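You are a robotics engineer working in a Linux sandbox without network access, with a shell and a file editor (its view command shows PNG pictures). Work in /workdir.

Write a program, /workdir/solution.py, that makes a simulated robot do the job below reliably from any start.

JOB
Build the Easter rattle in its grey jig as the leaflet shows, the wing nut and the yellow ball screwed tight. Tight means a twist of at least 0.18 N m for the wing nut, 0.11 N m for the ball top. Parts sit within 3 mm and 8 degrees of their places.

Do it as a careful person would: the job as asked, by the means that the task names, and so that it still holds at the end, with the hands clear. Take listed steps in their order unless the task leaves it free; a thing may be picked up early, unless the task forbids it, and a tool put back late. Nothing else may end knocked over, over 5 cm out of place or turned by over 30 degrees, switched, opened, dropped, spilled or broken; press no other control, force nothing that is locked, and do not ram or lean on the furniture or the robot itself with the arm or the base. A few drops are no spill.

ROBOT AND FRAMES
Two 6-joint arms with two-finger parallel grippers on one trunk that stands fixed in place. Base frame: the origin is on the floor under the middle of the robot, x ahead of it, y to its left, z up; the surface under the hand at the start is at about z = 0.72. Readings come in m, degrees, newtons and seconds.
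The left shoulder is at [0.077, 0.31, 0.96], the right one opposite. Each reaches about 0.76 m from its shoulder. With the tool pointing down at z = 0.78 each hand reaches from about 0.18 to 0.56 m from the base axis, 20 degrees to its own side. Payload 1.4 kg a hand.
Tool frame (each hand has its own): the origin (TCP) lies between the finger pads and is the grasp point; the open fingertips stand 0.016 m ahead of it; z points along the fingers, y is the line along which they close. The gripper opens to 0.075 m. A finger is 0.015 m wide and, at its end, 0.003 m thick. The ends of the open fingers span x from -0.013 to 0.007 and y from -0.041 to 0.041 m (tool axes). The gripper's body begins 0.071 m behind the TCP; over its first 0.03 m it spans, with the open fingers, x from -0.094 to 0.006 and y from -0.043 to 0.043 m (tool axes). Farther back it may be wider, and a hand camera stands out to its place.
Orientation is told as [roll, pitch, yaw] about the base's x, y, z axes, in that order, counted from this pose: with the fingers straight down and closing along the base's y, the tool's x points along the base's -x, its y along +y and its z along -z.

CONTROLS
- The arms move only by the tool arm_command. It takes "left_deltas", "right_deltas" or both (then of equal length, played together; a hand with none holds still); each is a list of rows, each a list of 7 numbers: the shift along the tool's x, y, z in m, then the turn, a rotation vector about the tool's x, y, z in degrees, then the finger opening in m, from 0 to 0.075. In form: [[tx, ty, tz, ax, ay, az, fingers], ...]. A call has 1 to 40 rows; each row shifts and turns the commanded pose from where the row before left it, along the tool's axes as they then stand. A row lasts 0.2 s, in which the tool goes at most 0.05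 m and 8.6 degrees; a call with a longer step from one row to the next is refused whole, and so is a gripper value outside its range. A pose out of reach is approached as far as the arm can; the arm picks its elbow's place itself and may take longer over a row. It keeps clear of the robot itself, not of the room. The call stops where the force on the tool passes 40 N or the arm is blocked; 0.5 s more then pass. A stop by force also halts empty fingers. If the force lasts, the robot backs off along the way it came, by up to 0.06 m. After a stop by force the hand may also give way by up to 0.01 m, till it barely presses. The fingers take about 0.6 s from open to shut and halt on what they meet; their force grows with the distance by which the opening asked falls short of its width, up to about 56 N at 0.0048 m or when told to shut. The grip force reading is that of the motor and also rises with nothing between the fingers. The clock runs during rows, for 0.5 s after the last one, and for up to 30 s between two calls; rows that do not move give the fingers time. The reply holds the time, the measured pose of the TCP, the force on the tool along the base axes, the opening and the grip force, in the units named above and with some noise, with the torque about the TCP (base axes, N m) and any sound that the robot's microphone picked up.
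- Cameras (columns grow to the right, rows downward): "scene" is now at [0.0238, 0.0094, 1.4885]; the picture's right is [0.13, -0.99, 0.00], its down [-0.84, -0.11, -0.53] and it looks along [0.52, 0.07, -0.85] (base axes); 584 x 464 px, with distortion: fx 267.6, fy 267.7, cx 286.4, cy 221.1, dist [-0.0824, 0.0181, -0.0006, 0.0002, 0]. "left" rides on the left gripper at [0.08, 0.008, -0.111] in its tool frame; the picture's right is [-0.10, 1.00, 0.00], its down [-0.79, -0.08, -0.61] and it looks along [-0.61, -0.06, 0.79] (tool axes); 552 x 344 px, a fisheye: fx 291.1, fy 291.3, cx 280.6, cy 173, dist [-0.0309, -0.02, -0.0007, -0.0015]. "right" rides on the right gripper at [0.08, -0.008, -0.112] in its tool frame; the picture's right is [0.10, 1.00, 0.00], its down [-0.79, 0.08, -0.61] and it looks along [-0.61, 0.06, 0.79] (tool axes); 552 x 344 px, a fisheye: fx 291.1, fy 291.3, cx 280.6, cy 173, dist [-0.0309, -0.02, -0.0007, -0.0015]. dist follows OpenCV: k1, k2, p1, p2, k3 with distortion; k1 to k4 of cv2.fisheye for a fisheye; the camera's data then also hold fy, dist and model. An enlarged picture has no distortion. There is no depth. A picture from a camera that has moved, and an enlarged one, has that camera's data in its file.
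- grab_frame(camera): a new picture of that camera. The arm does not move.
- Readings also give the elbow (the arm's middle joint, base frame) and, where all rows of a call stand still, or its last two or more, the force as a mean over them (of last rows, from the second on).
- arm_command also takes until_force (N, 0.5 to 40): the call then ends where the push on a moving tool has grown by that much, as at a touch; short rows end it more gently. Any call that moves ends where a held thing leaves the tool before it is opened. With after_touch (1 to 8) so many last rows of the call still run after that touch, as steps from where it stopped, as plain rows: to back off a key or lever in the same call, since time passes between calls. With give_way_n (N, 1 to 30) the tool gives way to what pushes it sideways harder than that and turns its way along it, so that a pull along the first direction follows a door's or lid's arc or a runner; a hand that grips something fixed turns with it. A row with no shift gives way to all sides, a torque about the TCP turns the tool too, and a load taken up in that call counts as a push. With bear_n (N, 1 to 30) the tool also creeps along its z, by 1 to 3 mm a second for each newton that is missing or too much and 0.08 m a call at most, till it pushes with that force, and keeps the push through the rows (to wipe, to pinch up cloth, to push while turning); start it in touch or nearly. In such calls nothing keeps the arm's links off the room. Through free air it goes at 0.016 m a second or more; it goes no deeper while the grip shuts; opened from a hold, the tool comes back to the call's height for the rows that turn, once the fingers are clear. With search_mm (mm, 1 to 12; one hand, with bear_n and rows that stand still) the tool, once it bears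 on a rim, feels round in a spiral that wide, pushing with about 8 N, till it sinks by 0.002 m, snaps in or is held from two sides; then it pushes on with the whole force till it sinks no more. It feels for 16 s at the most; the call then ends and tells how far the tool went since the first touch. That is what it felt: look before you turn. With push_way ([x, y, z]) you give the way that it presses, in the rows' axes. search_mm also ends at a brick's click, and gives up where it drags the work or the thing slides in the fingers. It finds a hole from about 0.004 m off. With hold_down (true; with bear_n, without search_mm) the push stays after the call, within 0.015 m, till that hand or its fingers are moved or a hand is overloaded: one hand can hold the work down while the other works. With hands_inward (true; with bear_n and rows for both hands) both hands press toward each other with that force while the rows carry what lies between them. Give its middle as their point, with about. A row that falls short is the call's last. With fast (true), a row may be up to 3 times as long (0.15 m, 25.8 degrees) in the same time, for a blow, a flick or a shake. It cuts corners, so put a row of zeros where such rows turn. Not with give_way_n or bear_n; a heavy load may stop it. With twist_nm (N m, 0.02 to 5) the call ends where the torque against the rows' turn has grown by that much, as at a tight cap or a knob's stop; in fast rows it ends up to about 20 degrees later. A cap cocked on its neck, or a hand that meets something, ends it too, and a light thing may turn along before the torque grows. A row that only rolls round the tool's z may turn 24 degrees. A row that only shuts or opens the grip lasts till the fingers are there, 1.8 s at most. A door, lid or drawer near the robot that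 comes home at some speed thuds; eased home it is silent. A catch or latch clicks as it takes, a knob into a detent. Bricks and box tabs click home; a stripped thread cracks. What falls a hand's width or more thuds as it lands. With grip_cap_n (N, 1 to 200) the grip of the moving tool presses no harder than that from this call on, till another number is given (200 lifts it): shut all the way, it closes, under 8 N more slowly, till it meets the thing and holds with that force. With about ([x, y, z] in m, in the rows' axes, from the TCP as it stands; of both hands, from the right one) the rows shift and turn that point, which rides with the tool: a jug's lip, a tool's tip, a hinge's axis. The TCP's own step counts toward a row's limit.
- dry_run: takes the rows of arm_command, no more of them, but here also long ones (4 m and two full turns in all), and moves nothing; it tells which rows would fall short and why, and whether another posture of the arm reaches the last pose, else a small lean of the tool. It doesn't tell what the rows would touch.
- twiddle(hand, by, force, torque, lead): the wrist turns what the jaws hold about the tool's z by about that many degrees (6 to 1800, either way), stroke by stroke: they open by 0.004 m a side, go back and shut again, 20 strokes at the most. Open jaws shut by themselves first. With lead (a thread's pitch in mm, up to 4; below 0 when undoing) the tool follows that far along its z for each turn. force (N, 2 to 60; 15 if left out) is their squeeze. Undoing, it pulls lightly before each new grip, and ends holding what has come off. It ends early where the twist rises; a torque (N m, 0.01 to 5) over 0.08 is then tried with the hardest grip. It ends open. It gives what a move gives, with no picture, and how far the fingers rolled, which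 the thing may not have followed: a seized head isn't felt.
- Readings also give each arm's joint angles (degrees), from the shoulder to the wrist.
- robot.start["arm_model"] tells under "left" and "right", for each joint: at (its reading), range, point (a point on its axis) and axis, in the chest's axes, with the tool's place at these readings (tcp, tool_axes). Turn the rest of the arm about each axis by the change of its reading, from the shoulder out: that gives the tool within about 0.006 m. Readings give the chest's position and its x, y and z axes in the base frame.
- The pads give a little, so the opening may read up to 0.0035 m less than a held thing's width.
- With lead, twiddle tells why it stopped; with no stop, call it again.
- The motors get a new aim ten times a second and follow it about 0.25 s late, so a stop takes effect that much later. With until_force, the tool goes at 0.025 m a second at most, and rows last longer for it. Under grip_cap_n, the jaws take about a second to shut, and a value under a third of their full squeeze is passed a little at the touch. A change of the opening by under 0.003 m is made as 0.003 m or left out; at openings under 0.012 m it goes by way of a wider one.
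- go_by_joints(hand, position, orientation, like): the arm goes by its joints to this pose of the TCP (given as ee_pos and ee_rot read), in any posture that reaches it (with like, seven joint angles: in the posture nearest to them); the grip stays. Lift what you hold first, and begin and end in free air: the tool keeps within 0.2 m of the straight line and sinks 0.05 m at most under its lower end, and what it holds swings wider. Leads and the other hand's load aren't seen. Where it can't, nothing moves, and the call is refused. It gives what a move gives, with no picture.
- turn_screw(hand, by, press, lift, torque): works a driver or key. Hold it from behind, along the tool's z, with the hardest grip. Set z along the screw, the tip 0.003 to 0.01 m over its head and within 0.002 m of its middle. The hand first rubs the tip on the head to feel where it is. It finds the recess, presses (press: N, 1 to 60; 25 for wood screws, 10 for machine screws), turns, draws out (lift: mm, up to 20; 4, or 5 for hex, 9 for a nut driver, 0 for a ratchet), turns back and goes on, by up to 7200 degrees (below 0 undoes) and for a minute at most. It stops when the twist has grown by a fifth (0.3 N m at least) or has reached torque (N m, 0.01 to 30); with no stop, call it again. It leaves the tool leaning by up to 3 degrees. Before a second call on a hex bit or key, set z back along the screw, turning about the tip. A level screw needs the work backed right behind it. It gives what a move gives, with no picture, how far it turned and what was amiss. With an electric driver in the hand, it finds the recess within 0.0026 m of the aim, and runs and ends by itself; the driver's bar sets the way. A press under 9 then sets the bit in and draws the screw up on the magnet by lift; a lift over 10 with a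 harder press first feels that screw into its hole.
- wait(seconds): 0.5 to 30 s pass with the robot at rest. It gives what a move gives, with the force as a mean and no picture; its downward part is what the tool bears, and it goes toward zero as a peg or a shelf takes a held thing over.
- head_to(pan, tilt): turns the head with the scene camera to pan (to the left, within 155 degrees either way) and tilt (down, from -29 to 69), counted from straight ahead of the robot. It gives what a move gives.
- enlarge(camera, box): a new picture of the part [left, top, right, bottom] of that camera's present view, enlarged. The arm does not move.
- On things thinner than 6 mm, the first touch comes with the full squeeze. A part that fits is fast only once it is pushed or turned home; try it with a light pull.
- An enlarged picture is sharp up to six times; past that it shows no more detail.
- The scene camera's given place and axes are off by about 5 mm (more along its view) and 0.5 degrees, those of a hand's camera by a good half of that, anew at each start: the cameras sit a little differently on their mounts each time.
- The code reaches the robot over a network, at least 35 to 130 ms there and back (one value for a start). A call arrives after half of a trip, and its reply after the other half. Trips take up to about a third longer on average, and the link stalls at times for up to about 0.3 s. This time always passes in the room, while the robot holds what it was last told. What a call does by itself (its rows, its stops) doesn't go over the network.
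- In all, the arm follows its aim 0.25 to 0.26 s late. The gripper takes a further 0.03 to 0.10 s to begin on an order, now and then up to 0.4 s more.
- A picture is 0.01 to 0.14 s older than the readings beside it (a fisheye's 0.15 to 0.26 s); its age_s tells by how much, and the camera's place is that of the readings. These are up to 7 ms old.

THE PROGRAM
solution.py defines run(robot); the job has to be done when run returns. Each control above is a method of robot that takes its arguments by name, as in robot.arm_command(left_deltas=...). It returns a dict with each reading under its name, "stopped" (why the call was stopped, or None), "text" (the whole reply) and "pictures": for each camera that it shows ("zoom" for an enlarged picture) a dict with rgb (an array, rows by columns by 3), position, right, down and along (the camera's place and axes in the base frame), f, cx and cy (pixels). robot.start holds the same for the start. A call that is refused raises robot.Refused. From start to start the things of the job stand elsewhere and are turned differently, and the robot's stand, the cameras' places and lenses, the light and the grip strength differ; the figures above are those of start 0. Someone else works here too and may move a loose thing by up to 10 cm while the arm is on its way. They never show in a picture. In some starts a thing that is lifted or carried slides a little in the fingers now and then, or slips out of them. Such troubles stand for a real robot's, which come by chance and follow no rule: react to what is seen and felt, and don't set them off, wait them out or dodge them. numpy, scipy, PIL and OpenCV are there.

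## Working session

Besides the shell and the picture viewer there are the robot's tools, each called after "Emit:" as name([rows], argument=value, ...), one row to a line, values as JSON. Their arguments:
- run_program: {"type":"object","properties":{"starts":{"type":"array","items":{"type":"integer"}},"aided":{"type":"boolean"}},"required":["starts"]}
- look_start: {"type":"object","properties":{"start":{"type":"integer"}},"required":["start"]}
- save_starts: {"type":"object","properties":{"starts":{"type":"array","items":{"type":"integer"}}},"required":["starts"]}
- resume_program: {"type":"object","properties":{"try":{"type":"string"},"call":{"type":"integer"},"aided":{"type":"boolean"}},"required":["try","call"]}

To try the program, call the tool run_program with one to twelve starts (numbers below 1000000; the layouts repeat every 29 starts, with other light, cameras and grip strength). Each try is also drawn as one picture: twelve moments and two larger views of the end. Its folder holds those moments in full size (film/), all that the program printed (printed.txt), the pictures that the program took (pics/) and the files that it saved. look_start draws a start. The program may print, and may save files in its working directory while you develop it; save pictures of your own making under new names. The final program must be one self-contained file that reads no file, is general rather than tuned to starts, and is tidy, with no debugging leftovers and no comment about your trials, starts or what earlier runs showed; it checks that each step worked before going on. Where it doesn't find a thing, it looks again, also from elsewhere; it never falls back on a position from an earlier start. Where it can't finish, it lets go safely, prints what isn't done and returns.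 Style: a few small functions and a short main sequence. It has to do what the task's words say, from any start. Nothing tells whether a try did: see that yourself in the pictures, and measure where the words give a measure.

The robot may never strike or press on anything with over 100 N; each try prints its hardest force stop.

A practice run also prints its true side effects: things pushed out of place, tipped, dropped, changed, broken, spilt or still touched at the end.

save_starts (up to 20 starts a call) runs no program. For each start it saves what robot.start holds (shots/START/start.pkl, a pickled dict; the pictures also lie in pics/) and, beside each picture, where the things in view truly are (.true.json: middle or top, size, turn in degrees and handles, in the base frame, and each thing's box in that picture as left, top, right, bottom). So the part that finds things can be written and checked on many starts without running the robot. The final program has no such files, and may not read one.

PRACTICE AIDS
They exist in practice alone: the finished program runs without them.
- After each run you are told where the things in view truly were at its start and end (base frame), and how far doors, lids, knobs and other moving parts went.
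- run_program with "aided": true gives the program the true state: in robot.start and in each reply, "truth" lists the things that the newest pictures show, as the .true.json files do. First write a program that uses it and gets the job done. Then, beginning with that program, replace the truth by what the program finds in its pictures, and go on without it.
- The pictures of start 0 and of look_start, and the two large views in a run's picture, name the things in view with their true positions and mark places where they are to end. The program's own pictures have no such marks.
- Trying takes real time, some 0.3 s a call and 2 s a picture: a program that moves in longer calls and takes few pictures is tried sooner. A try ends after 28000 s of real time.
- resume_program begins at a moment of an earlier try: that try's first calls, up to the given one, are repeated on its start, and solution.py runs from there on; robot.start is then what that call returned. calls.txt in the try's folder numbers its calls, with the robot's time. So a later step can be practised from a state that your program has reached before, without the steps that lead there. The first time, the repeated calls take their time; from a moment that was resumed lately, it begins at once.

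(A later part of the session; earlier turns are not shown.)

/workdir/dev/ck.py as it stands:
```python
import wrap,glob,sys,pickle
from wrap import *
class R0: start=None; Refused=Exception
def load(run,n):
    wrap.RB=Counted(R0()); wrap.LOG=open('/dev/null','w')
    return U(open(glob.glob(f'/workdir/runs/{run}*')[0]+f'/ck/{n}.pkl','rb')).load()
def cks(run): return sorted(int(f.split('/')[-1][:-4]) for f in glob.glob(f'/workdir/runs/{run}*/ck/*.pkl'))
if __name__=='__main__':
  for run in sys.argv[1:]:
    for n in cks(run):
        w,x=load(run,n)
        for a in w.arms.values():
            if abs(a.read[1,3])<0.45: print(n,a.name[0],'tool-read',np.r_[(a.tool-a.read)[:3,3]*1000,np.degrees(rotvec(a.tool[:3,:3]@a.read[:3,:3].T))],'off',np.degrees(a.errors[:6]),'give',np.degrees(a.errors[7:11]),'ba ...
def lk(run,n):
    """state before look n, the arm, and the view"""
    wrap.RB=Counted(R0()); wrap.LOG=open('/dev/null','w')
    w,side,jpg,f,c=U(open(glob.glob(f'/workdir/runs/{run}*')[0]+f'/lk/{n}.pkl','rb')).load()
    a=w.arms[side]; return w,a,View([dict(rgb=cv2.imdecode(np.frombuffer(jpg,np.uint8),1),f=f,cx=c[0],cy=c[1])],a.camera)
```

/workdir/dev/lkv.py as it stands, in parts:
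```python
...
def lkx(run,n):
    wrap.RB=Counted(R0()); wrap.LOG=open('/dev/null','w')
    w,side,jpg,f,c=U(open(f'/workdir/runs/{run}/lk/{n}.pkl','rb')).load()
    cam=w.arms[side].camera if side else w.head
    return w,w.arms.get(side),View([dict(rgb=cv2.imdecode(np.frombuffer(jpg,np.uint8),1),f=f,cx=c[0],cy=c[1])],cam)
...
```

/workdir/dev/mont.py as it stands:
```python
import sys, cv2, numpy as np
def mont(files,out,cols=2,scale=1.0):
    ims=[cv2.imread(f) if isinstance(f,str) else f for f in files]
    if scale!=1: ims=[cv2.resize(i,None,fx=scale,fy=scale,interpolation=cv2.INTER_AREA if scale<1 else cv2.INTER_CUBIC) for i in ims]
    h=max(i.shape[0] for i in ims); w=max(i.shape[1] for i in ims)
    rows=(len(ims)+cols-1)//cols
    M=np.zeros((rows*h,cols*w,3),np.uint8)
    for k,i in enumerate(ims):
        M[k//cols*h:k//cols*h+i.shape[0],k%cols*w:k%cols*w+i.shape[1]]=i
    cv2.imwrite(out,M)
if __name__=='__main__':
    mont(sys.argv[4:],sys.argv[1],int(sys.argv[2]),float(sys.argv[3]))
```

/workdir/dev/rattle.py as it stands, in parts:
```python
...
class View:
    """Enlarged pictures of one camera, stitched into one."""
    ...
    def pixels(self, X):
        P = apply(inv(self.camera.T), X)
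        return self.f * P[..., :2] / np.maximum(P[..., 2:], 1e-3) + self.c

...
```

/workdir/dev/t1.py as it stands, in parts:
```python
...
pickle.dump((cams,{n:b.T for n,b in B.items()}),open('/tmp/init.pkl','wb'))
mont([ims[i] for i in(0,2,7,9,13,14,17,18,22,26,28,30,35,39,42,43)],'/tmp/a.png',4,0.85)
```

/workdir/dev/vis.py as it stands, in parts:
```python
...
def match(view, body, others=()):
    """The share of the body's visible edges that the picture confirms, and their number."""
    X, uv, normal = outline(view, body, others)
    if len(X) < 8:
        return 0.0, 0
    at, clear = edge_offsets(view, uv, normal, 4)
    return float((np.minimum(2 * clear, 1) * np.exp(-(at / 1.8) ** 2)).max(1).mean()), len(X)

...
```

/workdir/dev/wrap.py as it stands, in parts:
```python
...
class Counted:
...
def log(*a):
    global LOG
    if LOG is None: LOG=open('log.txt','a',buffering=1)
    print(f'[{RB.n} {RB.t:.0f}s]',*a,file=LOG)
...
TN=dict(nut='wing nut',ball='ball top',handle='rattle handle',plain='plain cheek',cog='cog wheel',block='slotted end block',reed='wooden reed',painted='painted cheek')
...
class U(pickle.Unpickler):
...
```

Emit:
run_program(starts=[29,30,31,32,33,34,35,36,37,38,39,42], aided=true)

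```text
start 29: the program ran to its end; ended at 344 s after 235 calls; force stops 0; side effects: none; picture: runs/031_start29/film.png
truly, at the start (base frame, m): rattle handle middle [0.563, -0.235, 0.789], turned -117.0 degrees; plain cheek middle [0.488, 0.42, 0.751], turned -146.0 degrees; cog wheel middle [0.453, 0.203, 0.732], turned -121.0 degrees; slotted end block middle [0.401, 0.065, 0.733], turned -40.0 degrees; wooden reed middle [0.528, -0.324, 0.753], turned -117.0 degrees; painted cheek middle [0.343, 0.388, 0.738], turned -89.0 degrees; wing nut middle [0.573, 0.175, 0.727], turned -139.0 degrees; ball top middle [0.323, 0.212, 0.734], turned 169.0 degrees; cheek rest middle [0.388, 0.389, 0.727], turned -89.0 degrees; rattle parts block middle [0.518, -0.279, 0.735], turned -117.0 degrees
truly, at the end (base frame, m): rattle handle middle [0.501, -0.236, 0.761], turned 63.0 degrees; plain cheek middle [0.482, 0.42, 0.751], turned -145.0 degrees; cog wheel middle [0.446, 0.204, 0.732], turned -121.0 degrees; slotted end block middle [0.416, 0.126, 0.733], turned -33.0 degrees; wooden reed middle [0.538, -0.33, 0.751], turned -116.0 degrees; painted cheek middle [0.339, 0.387, 0.738], turned -88.0 degrees; wing nut middle [0.637, 0.195, 0.727], turned -83.0 degrees; ball top middle [0.389, 0.294, 0.735], turned -158.0 degrees; rooster body middle [0.437, -0.545, 0.746], turned -90.0 degrees; cheek rest middle [0.388, 0.389, 0.727], turned -89.0 degrees; axle block middle [0.44, -0.69, 0.741], turned -90.0 degrees; cart wheel middle [0.56, -0.47, 0.769], turned -90.0 degrees; cart wheel middle [0.56, -0.535, 0.769], turned -90.0 degrees; linchpin middle [0.56, -0.595, 0.746], turned -90.0 degrees; wheel parts block middle [0.56,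 -0.585, 0.731], turned -90.0 degrees; linchpin middle [0.56, -0.645, 0.746], turned -90.0 degrees
Not done: handle, plain, cog, block, reed, painted, nut, ball
real 617s cpu 71s

start 30: the program ran to its end; ended at 340 s after 254 calls; force stops 0; side effects: none; picture: runs/031_start30/film.png
truly, at the start (base frame, m): rattle handle middle [0.45, -0.111, 0.789], turned -94.0 degrees; plain cheek middle [0.476, 0.573, 0.752], turned -39.0 degrees; cog wheel middle [0.326, 0.294, 0.732], turned 19.0 degrees; slotted end block middle [0.574, 0.335, 0.733], turned -2.0 degrees; wooden reed middle [0.454, -0.207, 0.753], turned -94.0 degrees; painted cheek middle [0.339, 0.488, 0.738], turned -90.0 degrees; wing nut middle [0.391, 0.17, 0.727], turned 177.0 degrees; ball top middle [0.535, -0.128, 0.734], turned -17.0 degrees; rattle parts block middle [0.426, -0.17, 0.735], turned -94.0 degrees; cheek rest middle [0.384, 0.488, 0.727], turned -90.0 degrees
truly, at the end (base frame, m): rattle handle middle [0.515, -0.103, 0.745], turned -88.0 degrees; plain cheek middle [0.515, 0.632, 0.732], turned -36.0 degrees; cog wheel middle [0.32, 0.293, 0.732], turned 19.0 degrees; slotted end block middle [0.637, 0.18, 0.733], turned 121.0 degrees; wooden reed middle [0.497, -0.111, 0.721], turned -88.0 degrees; painted cheek middle [0.446, 0.28, 0.724], turned -87.0 degrees; wing nut middle [0.336, 0.139, 0.726], turned 83.0 degrees; ball top middle [0.535, -0.176, 0.734], turned -19.0 degrees; rooster body middle [0.437, -0.445, 0.746], turned -90.0 degrees; axle block middle [0.44, -0.59, 0.741], turned -90.0 degrees; cheek rest middle [0.384, 0.488, 0.727], turned -90.0 degrees; cart wheel middle [0.56, -0.435, 0.769], turned -90.0 degrees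; linchpin middle [0.56, -0.495, 0.746], turned -90.0 degrees; cart wheel middle [0.56, -0.37, 0.769], turned -90.0 degrees; linchpin middle [0.56, -0.545, 0.746], turned -90.0 degrees; wheel parts block middle [0.56, -0.485, 0.731], turned -90.0 degrees
Not done: handle, plain, cog, block, reed, painted, nut, ball
real 606s cpu 65s

start 31: the program ran to its end; ended at 352 s after 253 calls; force stops 0; side effects: none; picture: runs/031_start31/film.png
truly, at the start (base frame, m): rattle handle middle [0.379, -0.185, 0.789], turned -84.0 degrees; plain cheek middle [0.576, 0.224, 0.756], turned -47.0 degrees; cog wheel middle [0.335, 0.093, 0.732], turned 11.0 degrees; slotted end block middle [0.348, -0.05, 0.733], turned 142.0 degrees; wooden reed middle [0.4, -0.278, 0.753], turned -84.0 degrees; painted cheek middle [0.428, 0.202, 0.738], turned -83.0 degrees; wing nut middle [0.333, 0.219, 0.727], turned -117.0 degrees; ball top middle [0.617, -0.058, 0.734], turned 3.0 degrees; rattle parts block middle [0.366, -0.247, 0.735], turned -84.0 degrees; cheek rest middle [0.473, 0.208, 0.727], turned -83.0 degrees
truly, at the end (base frame, m): rattle handle middle [0.513, -0.191, 0.731], turned -72.0 degrees; plain cheek middle [0.561, 0.217, 0.756], turned -52.0 degrees; cog wheel middle [0.33, 0.107, 0.732], turned -33.0 degrees; slotted end block middle [0.309, -0.015, 0.733], turned 137.0 degrees; wooden reed middle [0.39, -0.28, 0.751], turned -89.0 degrees; painted cheek middle [0.436, 0.175, 0.738], turned -83.0 degrees; wing nut middle [0.379, 0.212, 0.727], turned 115.0 degrees; ball top middle [0.613, -0.06, 0.734], turned 3.0 degrees; rooster body middle [0.437, -0.595, 0.746], turned -90.0 degrees; rattle parts block middle [0.366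, -0.247, 0.735], turned -84.0 degrees; axle block middle [0.44, -0.74, 0.741], turned -90.0 degrees; cart wheel middle [0.56, -0.52, 0.769], turned -90.0 degrees; cart wheel middle [0.56, -0.585, 0.769], turned -90.0 degrees; linchpin middle [0.56, -0.645, 0.746], turned -90.0 degrees; wheel parts block middle [0.56, -0.635, 0.731], turned -90.0 degrees
Not done: handle, plain, cog, block, reed, painted, nut, ball
real 662s cpu 69s

start 32: the program ran to its end; ended at 344 s after 256 calls; force stops 0; side effects: rattle handle on the floor; picture: runs/031_start32/film.png
truly, at the start (base frame, m): rattle handle middle [0.478, -0.137, 0.789], turned -98.0 degrees; plain cheek middle [0.608, 0.489, 0.756], turned -5.0 degrees; cog wheel middle [0.452, -0.032, 0.732], turned 155.0 degrees; slotted end block middle [0.576, -0.135, 0.733], turned -135.0 degrees; wooden reed middle [0.474, -0.233, 0.753], turned -98.0 degrees; painted cheek middle [0.464, 0.487, 0.738], turned -105.0 degrees; wing nut middle [0.399, 0.284, 0.727], turned -45.0 degrees; ball top middle [0.433, 0.074, 0.734], turned 53.0 degrees; rooster body middle [0.487, -0.495, 0.746], turned -90.0 degrees; axle block middle [0.49, -0.64, 0.741], turned -90.0 degrees; cart wheel middle [0.61, -0.485, 0.769], turned -90.0 degrees; cart wheel middle [0.61, -0.42, 0.769], turned -90.0 degrees; rattle parts block middle [0.449, -0.194, 0.735], turned -98.0 degrees; linchpin middle [0.61, -0.545, 0.746], turned -90.0 degrees; wheel parts block middle [0.61, -0.535, 0.731], turned -90.0 degrees; linchpin middle [0.61, -0.595, 0.746], turned -90.0 degrees
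truly, at the end (base frame, m): rattle handle middle [0.103, -0.586, 0.011], turned 12.0 degrees; plain cheek middle [0.599, 0.488, 0.756], turned 3.0 degrees; cog wheel middle [0.387, 0.02, 0.732], turned -86.0 degrees; slotted end block middle [0.667, -0.13, 0.733], turned -36.0 degrees; wooden reed middle [0.536, -0.235, 0.721], turned -107.0 degrees; painted cheek middle [0.461, 0.485, 0.738], turned -105.0 degrees; wing nut middle [0.423, 0.319, 0.727], turned -13.0 degrees; ball top middle [0.356, 0.086, 0.734], turned 100.0 degrees; rooster body middle [0.487, -0.495, 0.746], turned -90.0 degrees; axle block middle [0.49, -0.64, 0.741], turned -90.0 degrees; cheek rest middle [0.508, 0.476, 0.727], turned -105.0 degrees; cart wheel middle [0.61, -0.485, 0.769], turned -90.0 degrees; cart wheel middle [0.61, -0.42, 0.769], turned -90.0 degrees; rattle parts block middle [0.449, -0.194, 0.735], turned -98.0 degrees; linchpin middle [0.61, -0.545, 0.746], turned -90.0 degrees; linchpin middle [0.61, -0.595, 0.746], turned -90.0 degrees
Not done: handle, plain, cog, block, reed, painted, nut, ball
real 642s cpu 73s

start 33: the program ran to its end; ended at 324 s after 238 calls; force stops 0; side effects: none; picture: runs/031_start33/film.png
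truly, at the start (base frame, m): rattle handle middle [0.465, -0.165, 0.789], turned -92.0 degrees; plain cheek middle [0.525, 0.354, 0.761], turned 78.0 degrees; cog wheel middle [0.622, 0.232, 0.732], turned 86.0 degrees; slotted end block middle [0.61, 0.161, 0.733], turned 23.0 degrees; wooden reed middle [0.471, -0.26, 0.753], turned -92.0 degrees; painted cheek middle [0.455, 0.416, 0.738], turned -111.0 degrees; wing nut middle [0.381, 0.171, 0.727], turned -48.0 degrees; ball top middle [0.381, 0.066, 0.734], turned -148.0 degrees; rattle parts block middle [0.443, -0.224, 0.735], turned -92.0 degrees; cheek rest middle [0.497, 0.4, 0.727], turned -111.0 degrees
truly, at the end (base frame, m): rattle handle middle [0.54, -0.174, 0.743], turned -94.0 degrees; plain cheek middle [0.523, 0.353, 0.761], turned 79.0 degrees; cog wheel middle [0.559, 0.246, 0.732], turned 57.0 degrees; slotted end block middle [0.618, 0.139, 0.74], turned 35.0 degrees; wooden reed middle [0.546, -0.111, 0.727], turned 144.0 degrees; painted cheek middle [0.47, 0.313, 0.739], turned -115.0 degrees; wing nut middle [0.41, 0.199, 0.726], turned -61.0 degrees; ball top middle [0.42, 0.143, 0.734], turned -154.0 degrees; rooster body middle [0.437, -0.545, 0.746], turned -90.0 degrees; axle block middle [0.44, -0.69, 0.741], turned -90.0 degrees; cheek rest middle [0.497, 0.4, 0.727], turned -111.0 degrees; cart wheel middle [0.56, -0.47, 0.769], turned -90.0 degrees; cart wheel middle [0.56, -0.535, 0.769], turned -90.0 degrees; linchpin middle [0.56, -0.595, 0.746], turned -90.0 degrees; rattle parts block middle [0.442, -0.224, 0.735], turned -92.0 degrees; wheel parts block middle [0.56, -0.585, 0.731], turned -90.0 degrees
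Not done: handle, plain, cog, block, reed, painted, nut, ball
real 587s cpu 61s

start 34: the program ran to its end; ended at 332 s after 252 calls; force stops 0; side effects: none; picture: runs/031_start34/film.png
truly, at the start (base frame, m): rattle handle middle [0.531, -0.101, 0.789], turned -124.0 degrees; plain cheek middle [0.561, 0.439, 0.761], turned 105.0 degrees; cog wheel middle [0.63, 0.073, 0.732], turned 38.0 degrees; slotted end block middle [0.384, 0.269, 0.733], turned 174.0 degrees; wooden reed middle [0.486, -0.185, 0.753], turned -124.0 degrees; painted cheek middle [0.478, 0.535, 0.738], turned -116.0 degrees; wing nut middle [0.344, 0.399, 0.727], turned 28.0 degrees; ball top middle [0.371, 0.043, 0.734], turned -132.0 degrees; rattle parts block middle [0.481, -0.139, 0.735], turned -124.0 degrees; cheek rest middle [0.518, 0.516, 0.727], turned -116.0 degrees
truly, at the end (base frame, m): rattle handle middle [0.618, -0.158, 0.731], turned -55.0 degrees; plain cheek middle [0.557, 0.438, 0.761], turned 105.0 degrees; cog wheel middle [0.625, 0.078, 0.732], turned 36.0 degrees; slotted end block middle [0.366, 0.214, 0.74], turned -10.0 degrees; wooden reed middle [0.518, -0.212, 0.721], turned -122.0 degrees; painted cheek middle [0.472, 0.533, 0.738], turned -116.0 degrees; wing nut middle [0.369, 0.337, 0.727], turned 0.0 degrees; ball top middle [0.367, 0.045, 0.734], turned -132.0 degrees; rooster body middle [0.437, -0.445, 0.746], turned -90.0 degrees; axle block middle [0.44, -0.59, 0.741], turned -90.0 degrees; cart wheel middle [0.56, -0.435, 0.769], turned -90.0 degrees; linchpin middle [0.56, -0.495, 0.746], turned -90.0 degrees; linchpin middle [0.56, -0.545, 0.746], turned -90.0 degrees; cart wheel middle [0.56, -0.37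, 0.769], turned -90.0 degrees; drawbar grip middle [0.56, -0.595, 0.755], turned -90.0 degrees; wheel parts block middle [0.56, -0.485, 0.731], turned -90.0 degrees
Not done: handle, plain, cog, block, reed, painted, nut, ball
real 607s cpu 60s

start 35: the program ran to its end; ended at 332 s after 231 calls; force stops 0; side effects: none; picture: runs/031_start35/film.png
truly, at the start (base frame, m): rattle handle middle [0.498, -0.207, 0.789], turned -92.0 degrees; plain cheek middle [0.548, 0.256, 0.751], turned -106.0 degrees; cog wheel middle [0.433, 0.202, 0.732], turned 26.0 degrees; slotted end block middle [0.376, 0.072, 0.733], turned 109.0 degrees; wooden reed middle [0.506, -0.302, 0.753], turned -92.0 degrees; painted cheek middle [0.354, 0.349, 0.738], turned -79.0 degrees; wing nut middle [0.632, -0.001, 0.727], turned -79.0 degrees; ball top middle [0.324, 0.168, 0.734], turned 170.0 degrees; rattle parts block middle [0.477, -0.266, 0.735], turned -92.0 degrees; cheek rest middle [0.398, 0.358, 0.727], turned -79.0 degrees; cart wheel middle [0.56, -0.47, 0.769], turned -90.0 degrees; rooster body middle [0.437, -0.545, 0.746], turned -90.0 degrees; cart wheel middle [0.56, -0.535, 0.769], turned -90.0 degrees
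truly, at the end (base frame, m): rattle handle middle [0.588, -0.183, 0.731], turned 73.0 degrees; plain cheek middle [0.523, 0.253, 0.751], turned -122.0 degrees; cog wheel middle [0.424, 0.206, 0.732], turned 24.0 degrees; slotted end block middle [0.329, 0.143, 0.733], turned 88.0 degrees; wooden reed middle [0.499, -0.302, 0.762], turned -91.0 degrees; painted cheek middle [0.356, 0.35, 0.738], turned -82.0 degrees; wing nut middle [0.632, -0.001, 0.727], turned -79.0 degrees; ball top middle [0.289, 0.229, 0.734], turned -103.0 degrees; rooster body middle [0.437, -0.545, 0.746], turned -90.0 degrees; cheek rest middle [0.398, 0.358, 0.727], turned -79.0 degrees; axle block middle [0.44, -0.69, 0.741], turned -90.0 degrees; cart wheel middle [0.56, -0.47, 0.769], turned -90.0 degrees; cart wheel middle [0.56, -0.535, 0.769], turned -90.0 degrees; rattle parts block middle [0.477, -0.266, 0.735], turned -92.0 degrees; linchpin middle [0.56, -0.595, 0.746], turned -90.0 degrees; wheel parts block middle [0.56, -0.585, 0.731], turned -90.0 degrees
Not done: handle, plain, cog, block, reed, painted, nut, ball
real 603s cpu 60s

start 36: the program ran to its end; ended at 334 s after 261 calls; force stops 0; side effects: none; picture: runs/031_start36/film.png
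truly, at the start (base frame, m): rattle handle middle [0.405, -0.107, 0.789], turned -97.0 degrees; plain cheek middle [0.54, 0.39, 0.756], turned 27.0 degrees; cog wheel middle [0.379, -0.002, 0.732], turned 46.0 degrees; slotted end block middle [0.483, 0.271, 0.733], turned 2.0 degrees; wooden reed middle [0.402, -0.202, 0.753], turned -97.0 degrees; painted cheek middle [0.387, 0.42, 0.738], turned -99.0 degrees; wing nut middle [0.338, 0.211, 0.727], turned 41.0 degrees; ball top middle [0.586, -0.09, 0.734], turned 65.0 degrees; rattle parts block middle [0.377, -0.164, 0.735], turned -97.0 degrees; cheek rest middle [0.431, 0.413, 0.727], turned -99.0 degrees
truly, at the end (base frame, m): rattle handle middle [0.466, -0.104, 0.746], turned -85.0 degrees; plain cheek middle [0.535, 0.4, 0.754], turned 16.0 degrees; cog wheel middle [0.435, 0.075, 0.732], turned 47.0 degrees; slotted end block middle [0.424, 0.242, 0.74], turned -13.0 degrees; wooden reed middle [0.43, -0.14, 0.732], turned -98.0 degrees; painted cheek middle [0.382, 0.418, 0.738], turned -99.0 degrees; wing nut middle [0.373, 0.131, 0.729], turned 14.0 degrees; ball top middle [0.58, -0.091, 0.734], turned 65.0 degrees; rooster body middle [0.437, -0.545, 0.746], turned -90.0 degrees; cheek rest middle [0.431, 0.413, 0.727], turned -99.0 degrees; axle block middle [0.44, -0.69, 0.741], turned -90.0 degrees; cart wheel middle [0.56, -0.47, 0.769], turned -90.0 degrees; cart wheel middle [0.56, -0.535, 0.769], turned -90.0 degrees; linchpin middle [0.56, -0.595, 0.746], turned -90.0 degrees; wheel parts block middle [0.56, -0.585, 0.731], turned -90.0 degrees; linchpin middle [0.56, -0.645, 0.746], turned -90.0 degrees
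Not done: handle, plain, cog, block, reed, painted, nut, ball
real 620s cpu 68s

start 37: the program ran to its end; ended at 364 s after 268 calls; force stops 0; side effects: none; picture: runs/031_start37/film.png
truly, at the start (base frame, m): rattle handle middle [0.494, -0.077, 0.789], turned -92.0 degrees; plain cheek middle [0.535, 0.491, 0.751], turned 1.0 degrees; cog wheel middle [0.521, 0.354, 0.732], turned -26.0 degrees; slotted end block middle [0.414, 0.267, 0.733], turned -87.0 degrees; wooden reed middle [0.501, -0.173, 0.753], turned -92.0 degrees; painted cheek middle [0.392, 0.506, 0.738], turned -93.0 degrees; wing nut middle [0.439, 0.2, 0.727], turned -159.0 degrees; ball top middle [0.666, 0.14, 0.734], turned -133.0 degrees; rattle parts block middle [0.472, -0.137, 0.735], turned -92.0 degrees; cheek rest middle [0.437, 0.504, 0.727], turned -93.0 degrees
truly, at the end (base frame, m): rattle handle middle [0.59, -0.047, 0.731], turned 142.0 degrees; plain cheek middle [0.536, 0.4, 0.747], turned 2.0 degrees; cog wheel middle [0.523, 0.355, 0.732], turned -36.0 degrees; slotted end block middle [0.408, 0.265, 0.733], turned -85.0 degrees; wooden reed middle [0.485, -0.173, 0.751], turned -92.0 degrees; painted cheek middle [0.391, 0.506, 0.738], turned -92.0 degrees; wing nut middle [0.448, 0.184, 0.729], turned -65.0 degrees; ball top middle [0.642, 0.203, 0.734], turned 33.0 degrees; rooster body middle [0.487, -0.445, 0.746], turned -90.0 degrees; cheek rest middle [0.437, 0.504, 0.727], turned -93.0 degrees; axle block middle [0.49, -0.59, 0.741], turned -90.0 degrees; cart wheel middle [0.61, -0.435, 0.769], turned -90.0 degrees; linchpin middle [0.61, -0.495, 0.746], turned -90.0 degrees; linchpin middle [0.61, -0.545, 0.746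], turned -90.0 degrees; cart wheel middle [0.61, -0.37, 0.769], turned -90.0 degrees; drawbar grip middle [0.61, -0.595, 0.755], turned -90.0 degrees
Not done: handle, plain, cog, block, reed, painted, nut, ball
real 635s cpu 64s

start 38: the program ran to its end; ended at 355 s after 240 calls; force stops 0; side effects: none; picture: runs/031_start38/film.png
truly, at the start (base frame, m): rattle handle middle [0.409, -0.238, 0.789], turned -96.0 degrees; plain cheek middle [0.559, 0.388, 0.761], turned 111.0 degrees; cog wheel middle [0.347, 0.203, 0.732], turned 3.0 degrees; slotted end block middle [0.391, 0.013, 0.733], turned 117.0 degrees; wooden reed middle [0.409, -0.334, 0.753], turned -96.0 degrees; painted cheek middle [0.494, 0.317, 0.738], turned -72.0 degrees; wing nut middle [0.634, 0.037, 0.727], turned -127.0 degrees; ball top middle [0.556, 0.169, 0.734], turned -33.0 degrees; rattle parts block middle [0.383, -0.296, 0.735], turned -96.0 degrees; cheek rest middle [0.537, 0.331, 0.727], turned -72.0 degrees
truly, at the end (base frame, m): rattle handle middle [0.495, -0.223, 0.742], turned -6.0 degrees; plain cheek middle [0.553, 0.387, 0.761], turned 113.0 degrees; cog wheel middle [0.339, 0.203, 0.732], turned 5.0 degrees; slotted end block middle [0.383, 0.108, 0.733], turned 118.0 degrees; wooden reed middle [0.419, -0.334, 0.751], turned -96.0 degrees; painted cheek middle [0.486, 0.315, 0.738], turned -74.0 degrees; wing nut middle [0.577, 0.082, 0.727], turned 64.0 degrees; ball top middle [0.554, 0.169, 0.734], turned -33.0 degrees; rooster body middle [0.437, -0.595, 0.746], turned -90.0 degrees; rattle parts block middle [0.382, -0.296, 0.735], turned -96.0 degrees; axle block middle [0.44, -0.74, 0.741], turned -90.0 degrees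; cart wheel middle [0.56, -0.52, 0.769], turned -90.0 degrees; cart wheel middle [0.56, -0.585, 0.769], turned -90.0 degrees; linchpin middle [0.56, -0.645, 0.746], turned -90.0 degrees; cheek rest middle [0.536, 0.33, 0.727], turned -72.0 degrees; wheel parts block middle [0.56, -0.635, 0.731], turned -90.0 degrees
Not done: handle, plain, cog, block, reed, painted, nut, ball
real 626s cpu 62s

start 39: the program ran to its end; ended at 363 s after 254 calls; force stops 0; side effects: none; picture: runs/031_start39/film.png
truly, at the start (base frame, m): rattle handle middle [0.547, -0.271, 0.789], turned -115.0 degrees; plain cheek middle [0.562, 0.418, 0.755], turned -106.0 degrees; cog wheel middle [0.418, 0.163, 0.732], turned -64.0 degrees; slotted end block middle [0.384, -0.093, 0.733], turned -10.0 degrees; wooden reed middle [0.515, -0.361, 0.753], turned -115.0 degrees; painted cheek middle [0.433, 0.351, 0.738], turned -81.0 degrees; wing nut middle [0.603, 0.117, 0.727], turned -127.0 degrees; ball top middle [0.421, -0.01, 0.734], turned -132.0 degrees; rattle parts block middle [0.503, -0.316, 0.735], turned -115.0 degrees
truly, at the end (base frame, m): rattle handle middle [0.548, -0.263, 0.802], turned -115.0 degrees; plain cheek middle [0.644, 0.397, 0.747], turned -89.0 degrees; cog wheel middle [0.392, 0.164, 0.732], turned -37.0 degrees; slotted end block middle [0.383, -0.102, 0.74], turned -6.0 degrees; wooden reed middle [0.523, -0.254, 0.751], turned -117.0 degrees; painted cheek middle [0.43, 0.351, 0.738], turned -81.0 degrees; wing nut middle [0.592, 0.121, 0.727], turned -112.0 degrees; ball top middle [0.419, -0.007, 0.734], turned -131.0 degrees; rooster body middle [0.437, -0.595, 0.746], turned -90.0 degrees; cheek rest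 middle [0.478, 0.358, 0.727], turned -81.0 degrees; axle block middle [0.44, -0.74, 0.741], turned -90.0 degrees; cart wheel middle [0.56, -0.52, 0.769], turned -90.0 degrees; cart wheel middle [0.56, -0.585, 0.769], turned -90.0 degrees; rattle parts block middle [0.503, -0.316, 0.735], turned -115.0 degrees; linchpin middle [0.56, -0.645, 0.746], turned -90.0 degrees; wheel parts block middle [0.56, -0.635, 0.731], turned -90.0 degrees
Not done: handle, plain, cog, block, reed, painted, nut, ball
real 687s cpu 75s

start 42: the program ran to its end; ended at 318 s after 218 calls; force stops 0; side effects: none; picture: runs/031_start42/film.png
truly, at the start (base frame, m): rattle handle middle [0.295, -0.379, 0.789], turned -107.0 degrees; plain cheek middle [0.721, -0.124, 0.761], turned 14.0 degrees; cog wheel middle [0.493, -0.161, 0.732], turned -151.0 degrees; slotted end block middle [0.477, -0.433, 0.733], turned -122.0 degrees; wooden reed middle [0.277, -0.473, 0.753], turned -107.0 degrees; painted cheek middle [0.664, -0.012, 0.738], turned -129.0 degrees; wing nut middle [0.527, -0.35, 0.727], turned 104.0 degrees; ball top middle [0.362, -0.216, 0.734], turned 89.0 degrees; rattle parts block middle [0.259, -0.431, 0.735], turned -107.0 degrees; cart wheel middle [0.205, -0.658, 0.769], turned -135.0 degrees; rooster body middle [0.065, -0.623, 0.746], turned -135.0 degrees; cart wheel middle [0.159, -0.704, 0.769], turned -135.0 degrees; candelabrum leaflet middle [0.595, -0.581, 0.853], turned 45.0 degrees
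truly, at the end (base frame, m): rattle handle middle [0.408, -0.315, 0.783], turned -106.0 degrees; plain cheek middle [0.718, -0.119, 0.732], turned -3.0 degrees; cog wheel middle [0.502, -0.161, 0.732], turned -151.0 degrees; slotted end block middle [0.471, -0.432, 0.733], turned -103.0 degrees; wooden reed middle [0.286, -0.475, 0.751], turned -106.0 degrees; painted cheek middle [0.655, -0.014, 0.738], turned -130.0 degrees; wing nut middle [0.527, -0.35, 0.727], turned 104.0 degrees; ball top middle [0.454, -0.21, 0.734], turned 89.0 degrees; cart wheel middle [0.205, -0.658, 0.769], turned -135.0 degrees; rooster body middle [0.065, -0.623, 0.746], turned -135.0 degrees; cart wheel middle [0.159, -0.704, 0.769], turned -135.0 degrees; rattle parts block middle [0.258, -0.431, 0.735], turned -107.0 degrees; wheel parts block middle [0.124, -0.739, 0.731], turned -135.0 degrees; axle block middle [-0.035, -0.728, 0.741], turned -135.0 degrees; drawbar grip middle [0.046, -0.817, 0.755], turned -135.0 degrees; rooster cart leaflet middle [0.247, -0.925, 0.853], turned -135.0 degrees
Not done: handle, plain, cog, block, reed, painted, nut, ball
real 589s cpu 75s
```

```bash
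cd /workdir/runs; for n in handle plain painted reed cog block nut ball; do for d in 031_start*; do grep -E "(DROP|RESULT) $n" $d/log.txt | tr -s ' ' | sed -E 's/\.[0-9]( |\])/\1/g' | awk -v d=${d#031_start} '/DROP/{h=$NF} /RESULT/{$2="";$3="";print d,h,$0}'; done; done | cut -c1-130; grep -h TROUBLE 031*/log.txt | cut -c1-160
```

```text
29 893] [188   handle False true [0.501, -0.236, 0.761] 63 90
30 910] [252   handle True [463 648 731. ] [ 0. 100. 0.] true [0.515, -0.103, 0.745] -88 112
31 952] [160   handle True [ 518 -183 731. ] [ 0. 100. 0.] true [0.513, -0.191, 0.731] -72 90
32 ] [42   handle False true [0.103, -0.586, 0.011] 12 90
33 909] [73   handle True [ 491 -175 731. ] [ 0. 100. 0.] true [0.538, -0.173, 0.744] -95 110
34 ] [106   handle True [ 615 -160 731. ] [ 0. 100. 0.] true [0.618, -0.158, 0.731] -55 90
35 895] [85   handle True [ 588 -175 731. ] [ 0. 100. 0.] true [0.588, -0.183, 0.731] 73 90
36 903] [139   handle False true [0.466, -0.104, 0.746] -85 113
37 955] [173   handle True [588 -51 731. ] [ 0. 100. 0.] true [0.59, -0.047, 0.731] 142 90
38 875] [238   handle False true [0.495, -0.223, 0.742] -6 108
39 817] [252   handle False true [0.548, -0.263, 0.802] -115 8
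42 951] [159   handle False true [0.408, -0.315, 0.783] -106 0
29 794] [103   plain True [477 418 756] [ 5. -4. 100.] true [0.482, 0.42, 0.751] -145 3
30 824] [191   plain False true [0.515, 0.632, 0.732] -36 110
31 856] [47   plain True [562 227 758] [ -8. 5. 100.] true [0.561, 0.217, 0.756] -52 6
32 842] [254   plain False true [0.599, 0.488, 0.756] 3 19
33 881] [45   plain True [518 355 761] [ 1. -0. 100.] true [0.523, 0.353, 0.761] 78 0
34 812] [162   plain True [563 438 759] [ -7. 7. 100.] true [0.557, 0.438, 0.761] 105 6
35 916] [200   plain True [524 261 750] [ 4. 2. 100.] true [0.523, 0.253, 0.751] -122 3
36 822] [199   plain True [527 402 755] [ -5. -10. 99.] true [0.535, 0.4, 0.754] 16 7
37 890] [266   plain True [536 397 747] [ 0. 1. 100.] true [0.536, 0.4, 0.747] 2 0
38 834] [48   plain True [551 388 762] [ 1. -1. 100.] true [0.553, 0.387, 0.761] 113 0
39 857] [47   plain True [643 408 747] [ -1. -0. 100.] true [0.644, 0.397, 0.747] -89 0
42 836] [101   plain False true [0.718, -0.119, 0.732] -3 110
29 796] [131   painted False true [0.339, 0.387, 0.738] -88 0
30 895] [77   painted True [447 272 724. ] [ -0. 0. 100.] true [0.446, 0.28, 0.724] -87 0
31 895] [251   painted False true [0.436, 0.175, 0.738] -83 0
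32 866] [133   painted True [457. 488 738] [ -0. 0. 100.] true [0.461, 0.485, 0.738] -105 0
33 893] [223   painted False true [0.47, 0.313, 0.739] -115 14
34 806] [193   painted True [478 534 738] [ 0. 0. 100.] true [0.472, 0.533, 0.738] -116 0
35 892] [141   painted False true [0.356, 0.35, 0.738] -82 0
36 836] [167   painted True [374 420 738] [ -0. 0. 100.] true [0.382, 0.418, 0.738] -99 0
37 836] [44   painted True [391 504 738] [ -0. 0. 100.] true [0.391, 0.506, 0.738] -92 0
38 ] [180   painted True [484 316 739] [ -0. 0. 100.] true [0.486, 0.315, 0.738] -74 0
39 785] [75   painted False true [0.43, 0.351, 0.738] -81 0
42 ] [45   painted True [656 -19 738] [ 0. 0. 100.] true [0.655, -0.014, 0.738] -130 0
29 864] [75   reed False true [0.538, -0.33, 0.751] -116 90
30 ] [221   reed True [534 585 732. ] [ 0. 0. 100.] true [0.497, -0.111, 0.721] -88 90
31 ] [220   reed False true [0.39, -0.28, 0.751] -89 90
32 897] [73   reed True [ 467 -227 752] [ 0. 3. 100.] true [0.536, -0.235, 0.721] -107 90
33 902] [135   reed True [ 545 -109 721] [ 0. 100. 0.] true [0.546, -0.111, 0.727] 144 85
34 839] [222   reed True [ 476 -183 752] [ 0. 2. 100.] true [0.518, -0.212, 0.721] -122 90
35 859] [55   reed True [ 506. -297 753] [ 1. -0. 100.] true [0.5, -0.302, 0.762] -92 0
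36 902] [111   reed True [ 389 -199 752] [ 1. 2. 100.] true [0.43, -0.14, 0.732] -98 1
37 832] [109   reed True [ 489 -177 752] [ 0. 3. 100.] true [0.485, -0.173, 0.751] -92 90
38 ] [209   reed False true [0.419, -0.334, 0.751] -97 90
39 903] [135   reed False true [0.525, -0.255, 0.751] -117 90
42 786] [216   reed True [ 765 -143 732. ] [ 0. 0. 100.] true [0.286, -0.475, 0.751] -106 90
29 ] [44   cog True [445 205 732. ] [ 0. 0. 100.] true [0.446, 0.204, 0.732] -121 0
30 825] [133   cog True [321 289 732. ] [ 0. 0. 100.] true [0.32, 0.293, 0.732] 19 0
31 773] [75   cog True [333 114 732. ] [ 0. 0. 100.] true [0.33, 0.107, 0.732] -33 0
32 794] [105   cog True [386 21 732. ] [ 0. 0. 100.] true [0.387, 0.02, 0.732] -86 180
33 814] [102   cog True [556 248 732. ] [ 0. 0. 100.] true [0.559, 0.246, 0.732] 57 180
34 ] [46   cog True [626 75 732. ] [ 0. 0. 100.] true [0.625, 0.078, 0.732] 36 0
35 764] [229   cog True [425 214. 732. ] [ 0. 0. 100.] true [0.424, 0.206, 0.732] 24 0
36 903] [48   cog True [427 75 732. ] [ 0. 0. 100.] true [0.435, 0.075, 0.732] 47 0
37 ] [233   cog True [524 352 732. ] [ 0. 0. 100.] true [0.523, 0.355, 0.732] -36 0
38 789] [76   cog True [337 203 732. ] [ 0. 0. 100.] true [0.339, 0.203, 0.732] 5 0
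39 903] [220   cog True [392 172 732. ] [ 0. 0. 100.] true [0.392, 0.164, 0.732] -37 0
42 ] [187   cog True [ 500 -165 732. ] [ 0. 0. 100.] true [0.502, -0.161, 0.732] -151 0
30 886] [48   block True [637 170. 732] [ 0. 0. 100.] true [0.637, 0.18, 0.733] 121 180
31 793] [131   block True [313 -8 732] [ 0. 0. 100.] true [0.309, -0.015, 0.733] 137 0
32 907] [222   block True [ 667 -127 732] [ 0. 0. 100.] true [0.667, -0.13, 0.733] -36 180
33 837] [194   block True [615 141 740. ] [ -0. 100. 0.] true [0.618, 0.139, 0.74] 35 90
34 902] [75   block True [368 214 740. ] [ 0. 100. 0.] true [0.366, 0.214, 0.74] -10 90
35 863] [170   block True [329 150 732] [ 0. 0. 100.] true [0.329, 0.143, 0.733] 88 0
36 849] [78   block True [416 242 740. ] [ 0. 100. 0.] true [0.424, 0.242, 0.74] -13 90
37 899] [141   block True [408 261 732] [ 0. 0. 100.] true [0.408, 0.265, 0.733] -85 0
39 838] [104   block True [385 -94 740. ] [ 0. 100. 0.] true [0.383, -0.102, 0.74] -6 90
42 859] [73   block True [ 466 -437 732] [ 0. 0. 100.] true [0.471, -0.432, 0.733] -103 0
29 761] [160   nut True [636 196 727] [-33. 94. -1.] true [0.637, 0.195, 0.727] -83 90
30 ] [161   nut True [335 133 725] [ 2. 90. -44.] true [0.336, 0.139, 0.726] 83 120
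31 824] [103   nut True [381 219 727] [33. 94. 0.] true [0.379, 0.212, 0.727] 115 90
32 809] [192   nut True [420 321 727] [33. 94. 2.] true [0.423, 0.319, 0.727] -13 90
33 767] [163   nut True [407 200 725] [ 0. 86. -51.] true [0.41, 0.199, 0.726] -61 120
34 786] [250   nut True [372 338 727] [-32. 95. -1.] true [0.369, 0.337, 0.727] 0 90
36 898] [228   nut False true [0.373, 0.131, 0.729] 14 0
37 776] [201   nut True [447 180 729. ] [ 1. 2. 100.] true [0.448, 0.184, 0.729] -65 0
38 826] [122   nut True [576 82 727] [33. 94. -3.] true [0.577, 0.082, 0.727] 64 90
39 791] [163   nut True [592 130 727] [-35. 94. 1.] true [0.592, 0.121, 0.727] -112 90
29 904] [233   ball True [388 297. 733] [ 0. 0. 100.] true [0.389, 0.294, 0.735] -158 127
30 823] [105   ball True [ 529 -184 735. ] [ 0. 100. 0.] true [0.535, -0.176, 0.734] -19 90
31 821] [191   ball True [617 -50 733] [ 0. 0. 100.] true [0.613, -0.06, 0.734] 3 0
32 773] [164   ball True [353 86 733] [ 0. 0. 100.] true [0.356, 0.086, 0.734] 100 90
34 843] [134   ball True [368 44 733] [ 0. 0. 100.] true [0.367, 0.045, 0.734] -132 0
35 783] [113   ball True [322 178 733] [ 0. 0. 100.] true [0.321, 0.17, 0.734] 169 0
36 762] [259   ball True [574 -90 733] [ 0. 0. 100.] true [0.58, -0.091, 0.734] 65 0
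37 851] [77   ball True [640 198 735. ] [ 0. 100. 0.] true [0.642, 0.203, 0.734] 33 90
38 867] [152   ball True [553 170 733] [ 0. 0. 100.] true [0.554, 0.169, 0.734] -33 0
39 853] [191   ball True [420 0 733] [ 0. 0. 100.] true [0.419, -0.007, 0.734] -131 0
42 904] [130   ball True [ 451 -214 733] [ 0. 0. 100.] true [0.454, -0.21, 0.734] 89 0
```

```bash
cd /workdir/dev; export PYTHONPATH=.:$PYTHONPATH; cat > dd.py <<'EOF'
"""drop data"""
from ck import *
import re,dbg
from mont import mont
def cases(run='031',names=ORDER):
    out=[]
    for d in sorted(glob.glob(f'/workdir/runs/{run}_start*')):
        for l in open(d+'/log.txt'):
            m=re.match(r'\[(\d+) \d+s\] RESULT (\w+)',l)
            if m and m[2] in names: out.append((d.split('/')[-1],int(m[1]),m[2]))
    return sorted(out,key=lambda c:ORDER.index(c[2]))
def head(run,n):
    wrap.RB=Counted(R0()); wrap.LOG=open('/dev/null','w')
    w,side,jpg,f,c=U(open(f'/workdir/runs/{run}/lk/{n}.pkl','rb')).load()
    return w,View([dict(rgb=cv2.imdecode(np.frombuffer(jpg,np.uint8),1),f=f,cx=c[0],cy=c[1])],w.arms[side].camera if side else w.head)
def truth(run,n,name): return pickle.load(open(f'/workdir/runs/{run}/lk/{n}.truth','rb')).get(TN.get(name,name))
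def crop(im,uv,r):
    u,v=np.int32(uv); return cv2.copyMakeBorder(im,r,r,r,r,0)[max(v,0):v+2*r,max(u,0):u+2*r]
if __name__=='__main__':
    ims=[]
    for run,n,name in cases(names=sys.argv[1:]):
        w,v=head(run,n); t=truth(run,n,name)
        if t['centre'][2]<.5: continue
        im=cv2.resize(crop(v.rgb[...,::-1],v.pixels(np.array(t['centre'])),int(SHAPES[name].size*v.f*.8)),(260,260)).copy()
        cv2.putText(im,f"{run[9:]} {t['tilt']}",(3,15),0,.5,(0,0,255),1); ims.append(im)
    print(v.f,v.size,t); mont(ims,'/tmp/a.png',6,1)
EOF
python dd.py handle reed
```

```text
1428.9375 [1856 1081] {'name': 'wooden reed', 'centre': [0.286, -0.475, 0.751], 'size': [0.13, 0.003, 0.024], 'yaw': -106.0, 'tilt': 90, 'foot_top_z': [0.75, 0.753]}
```

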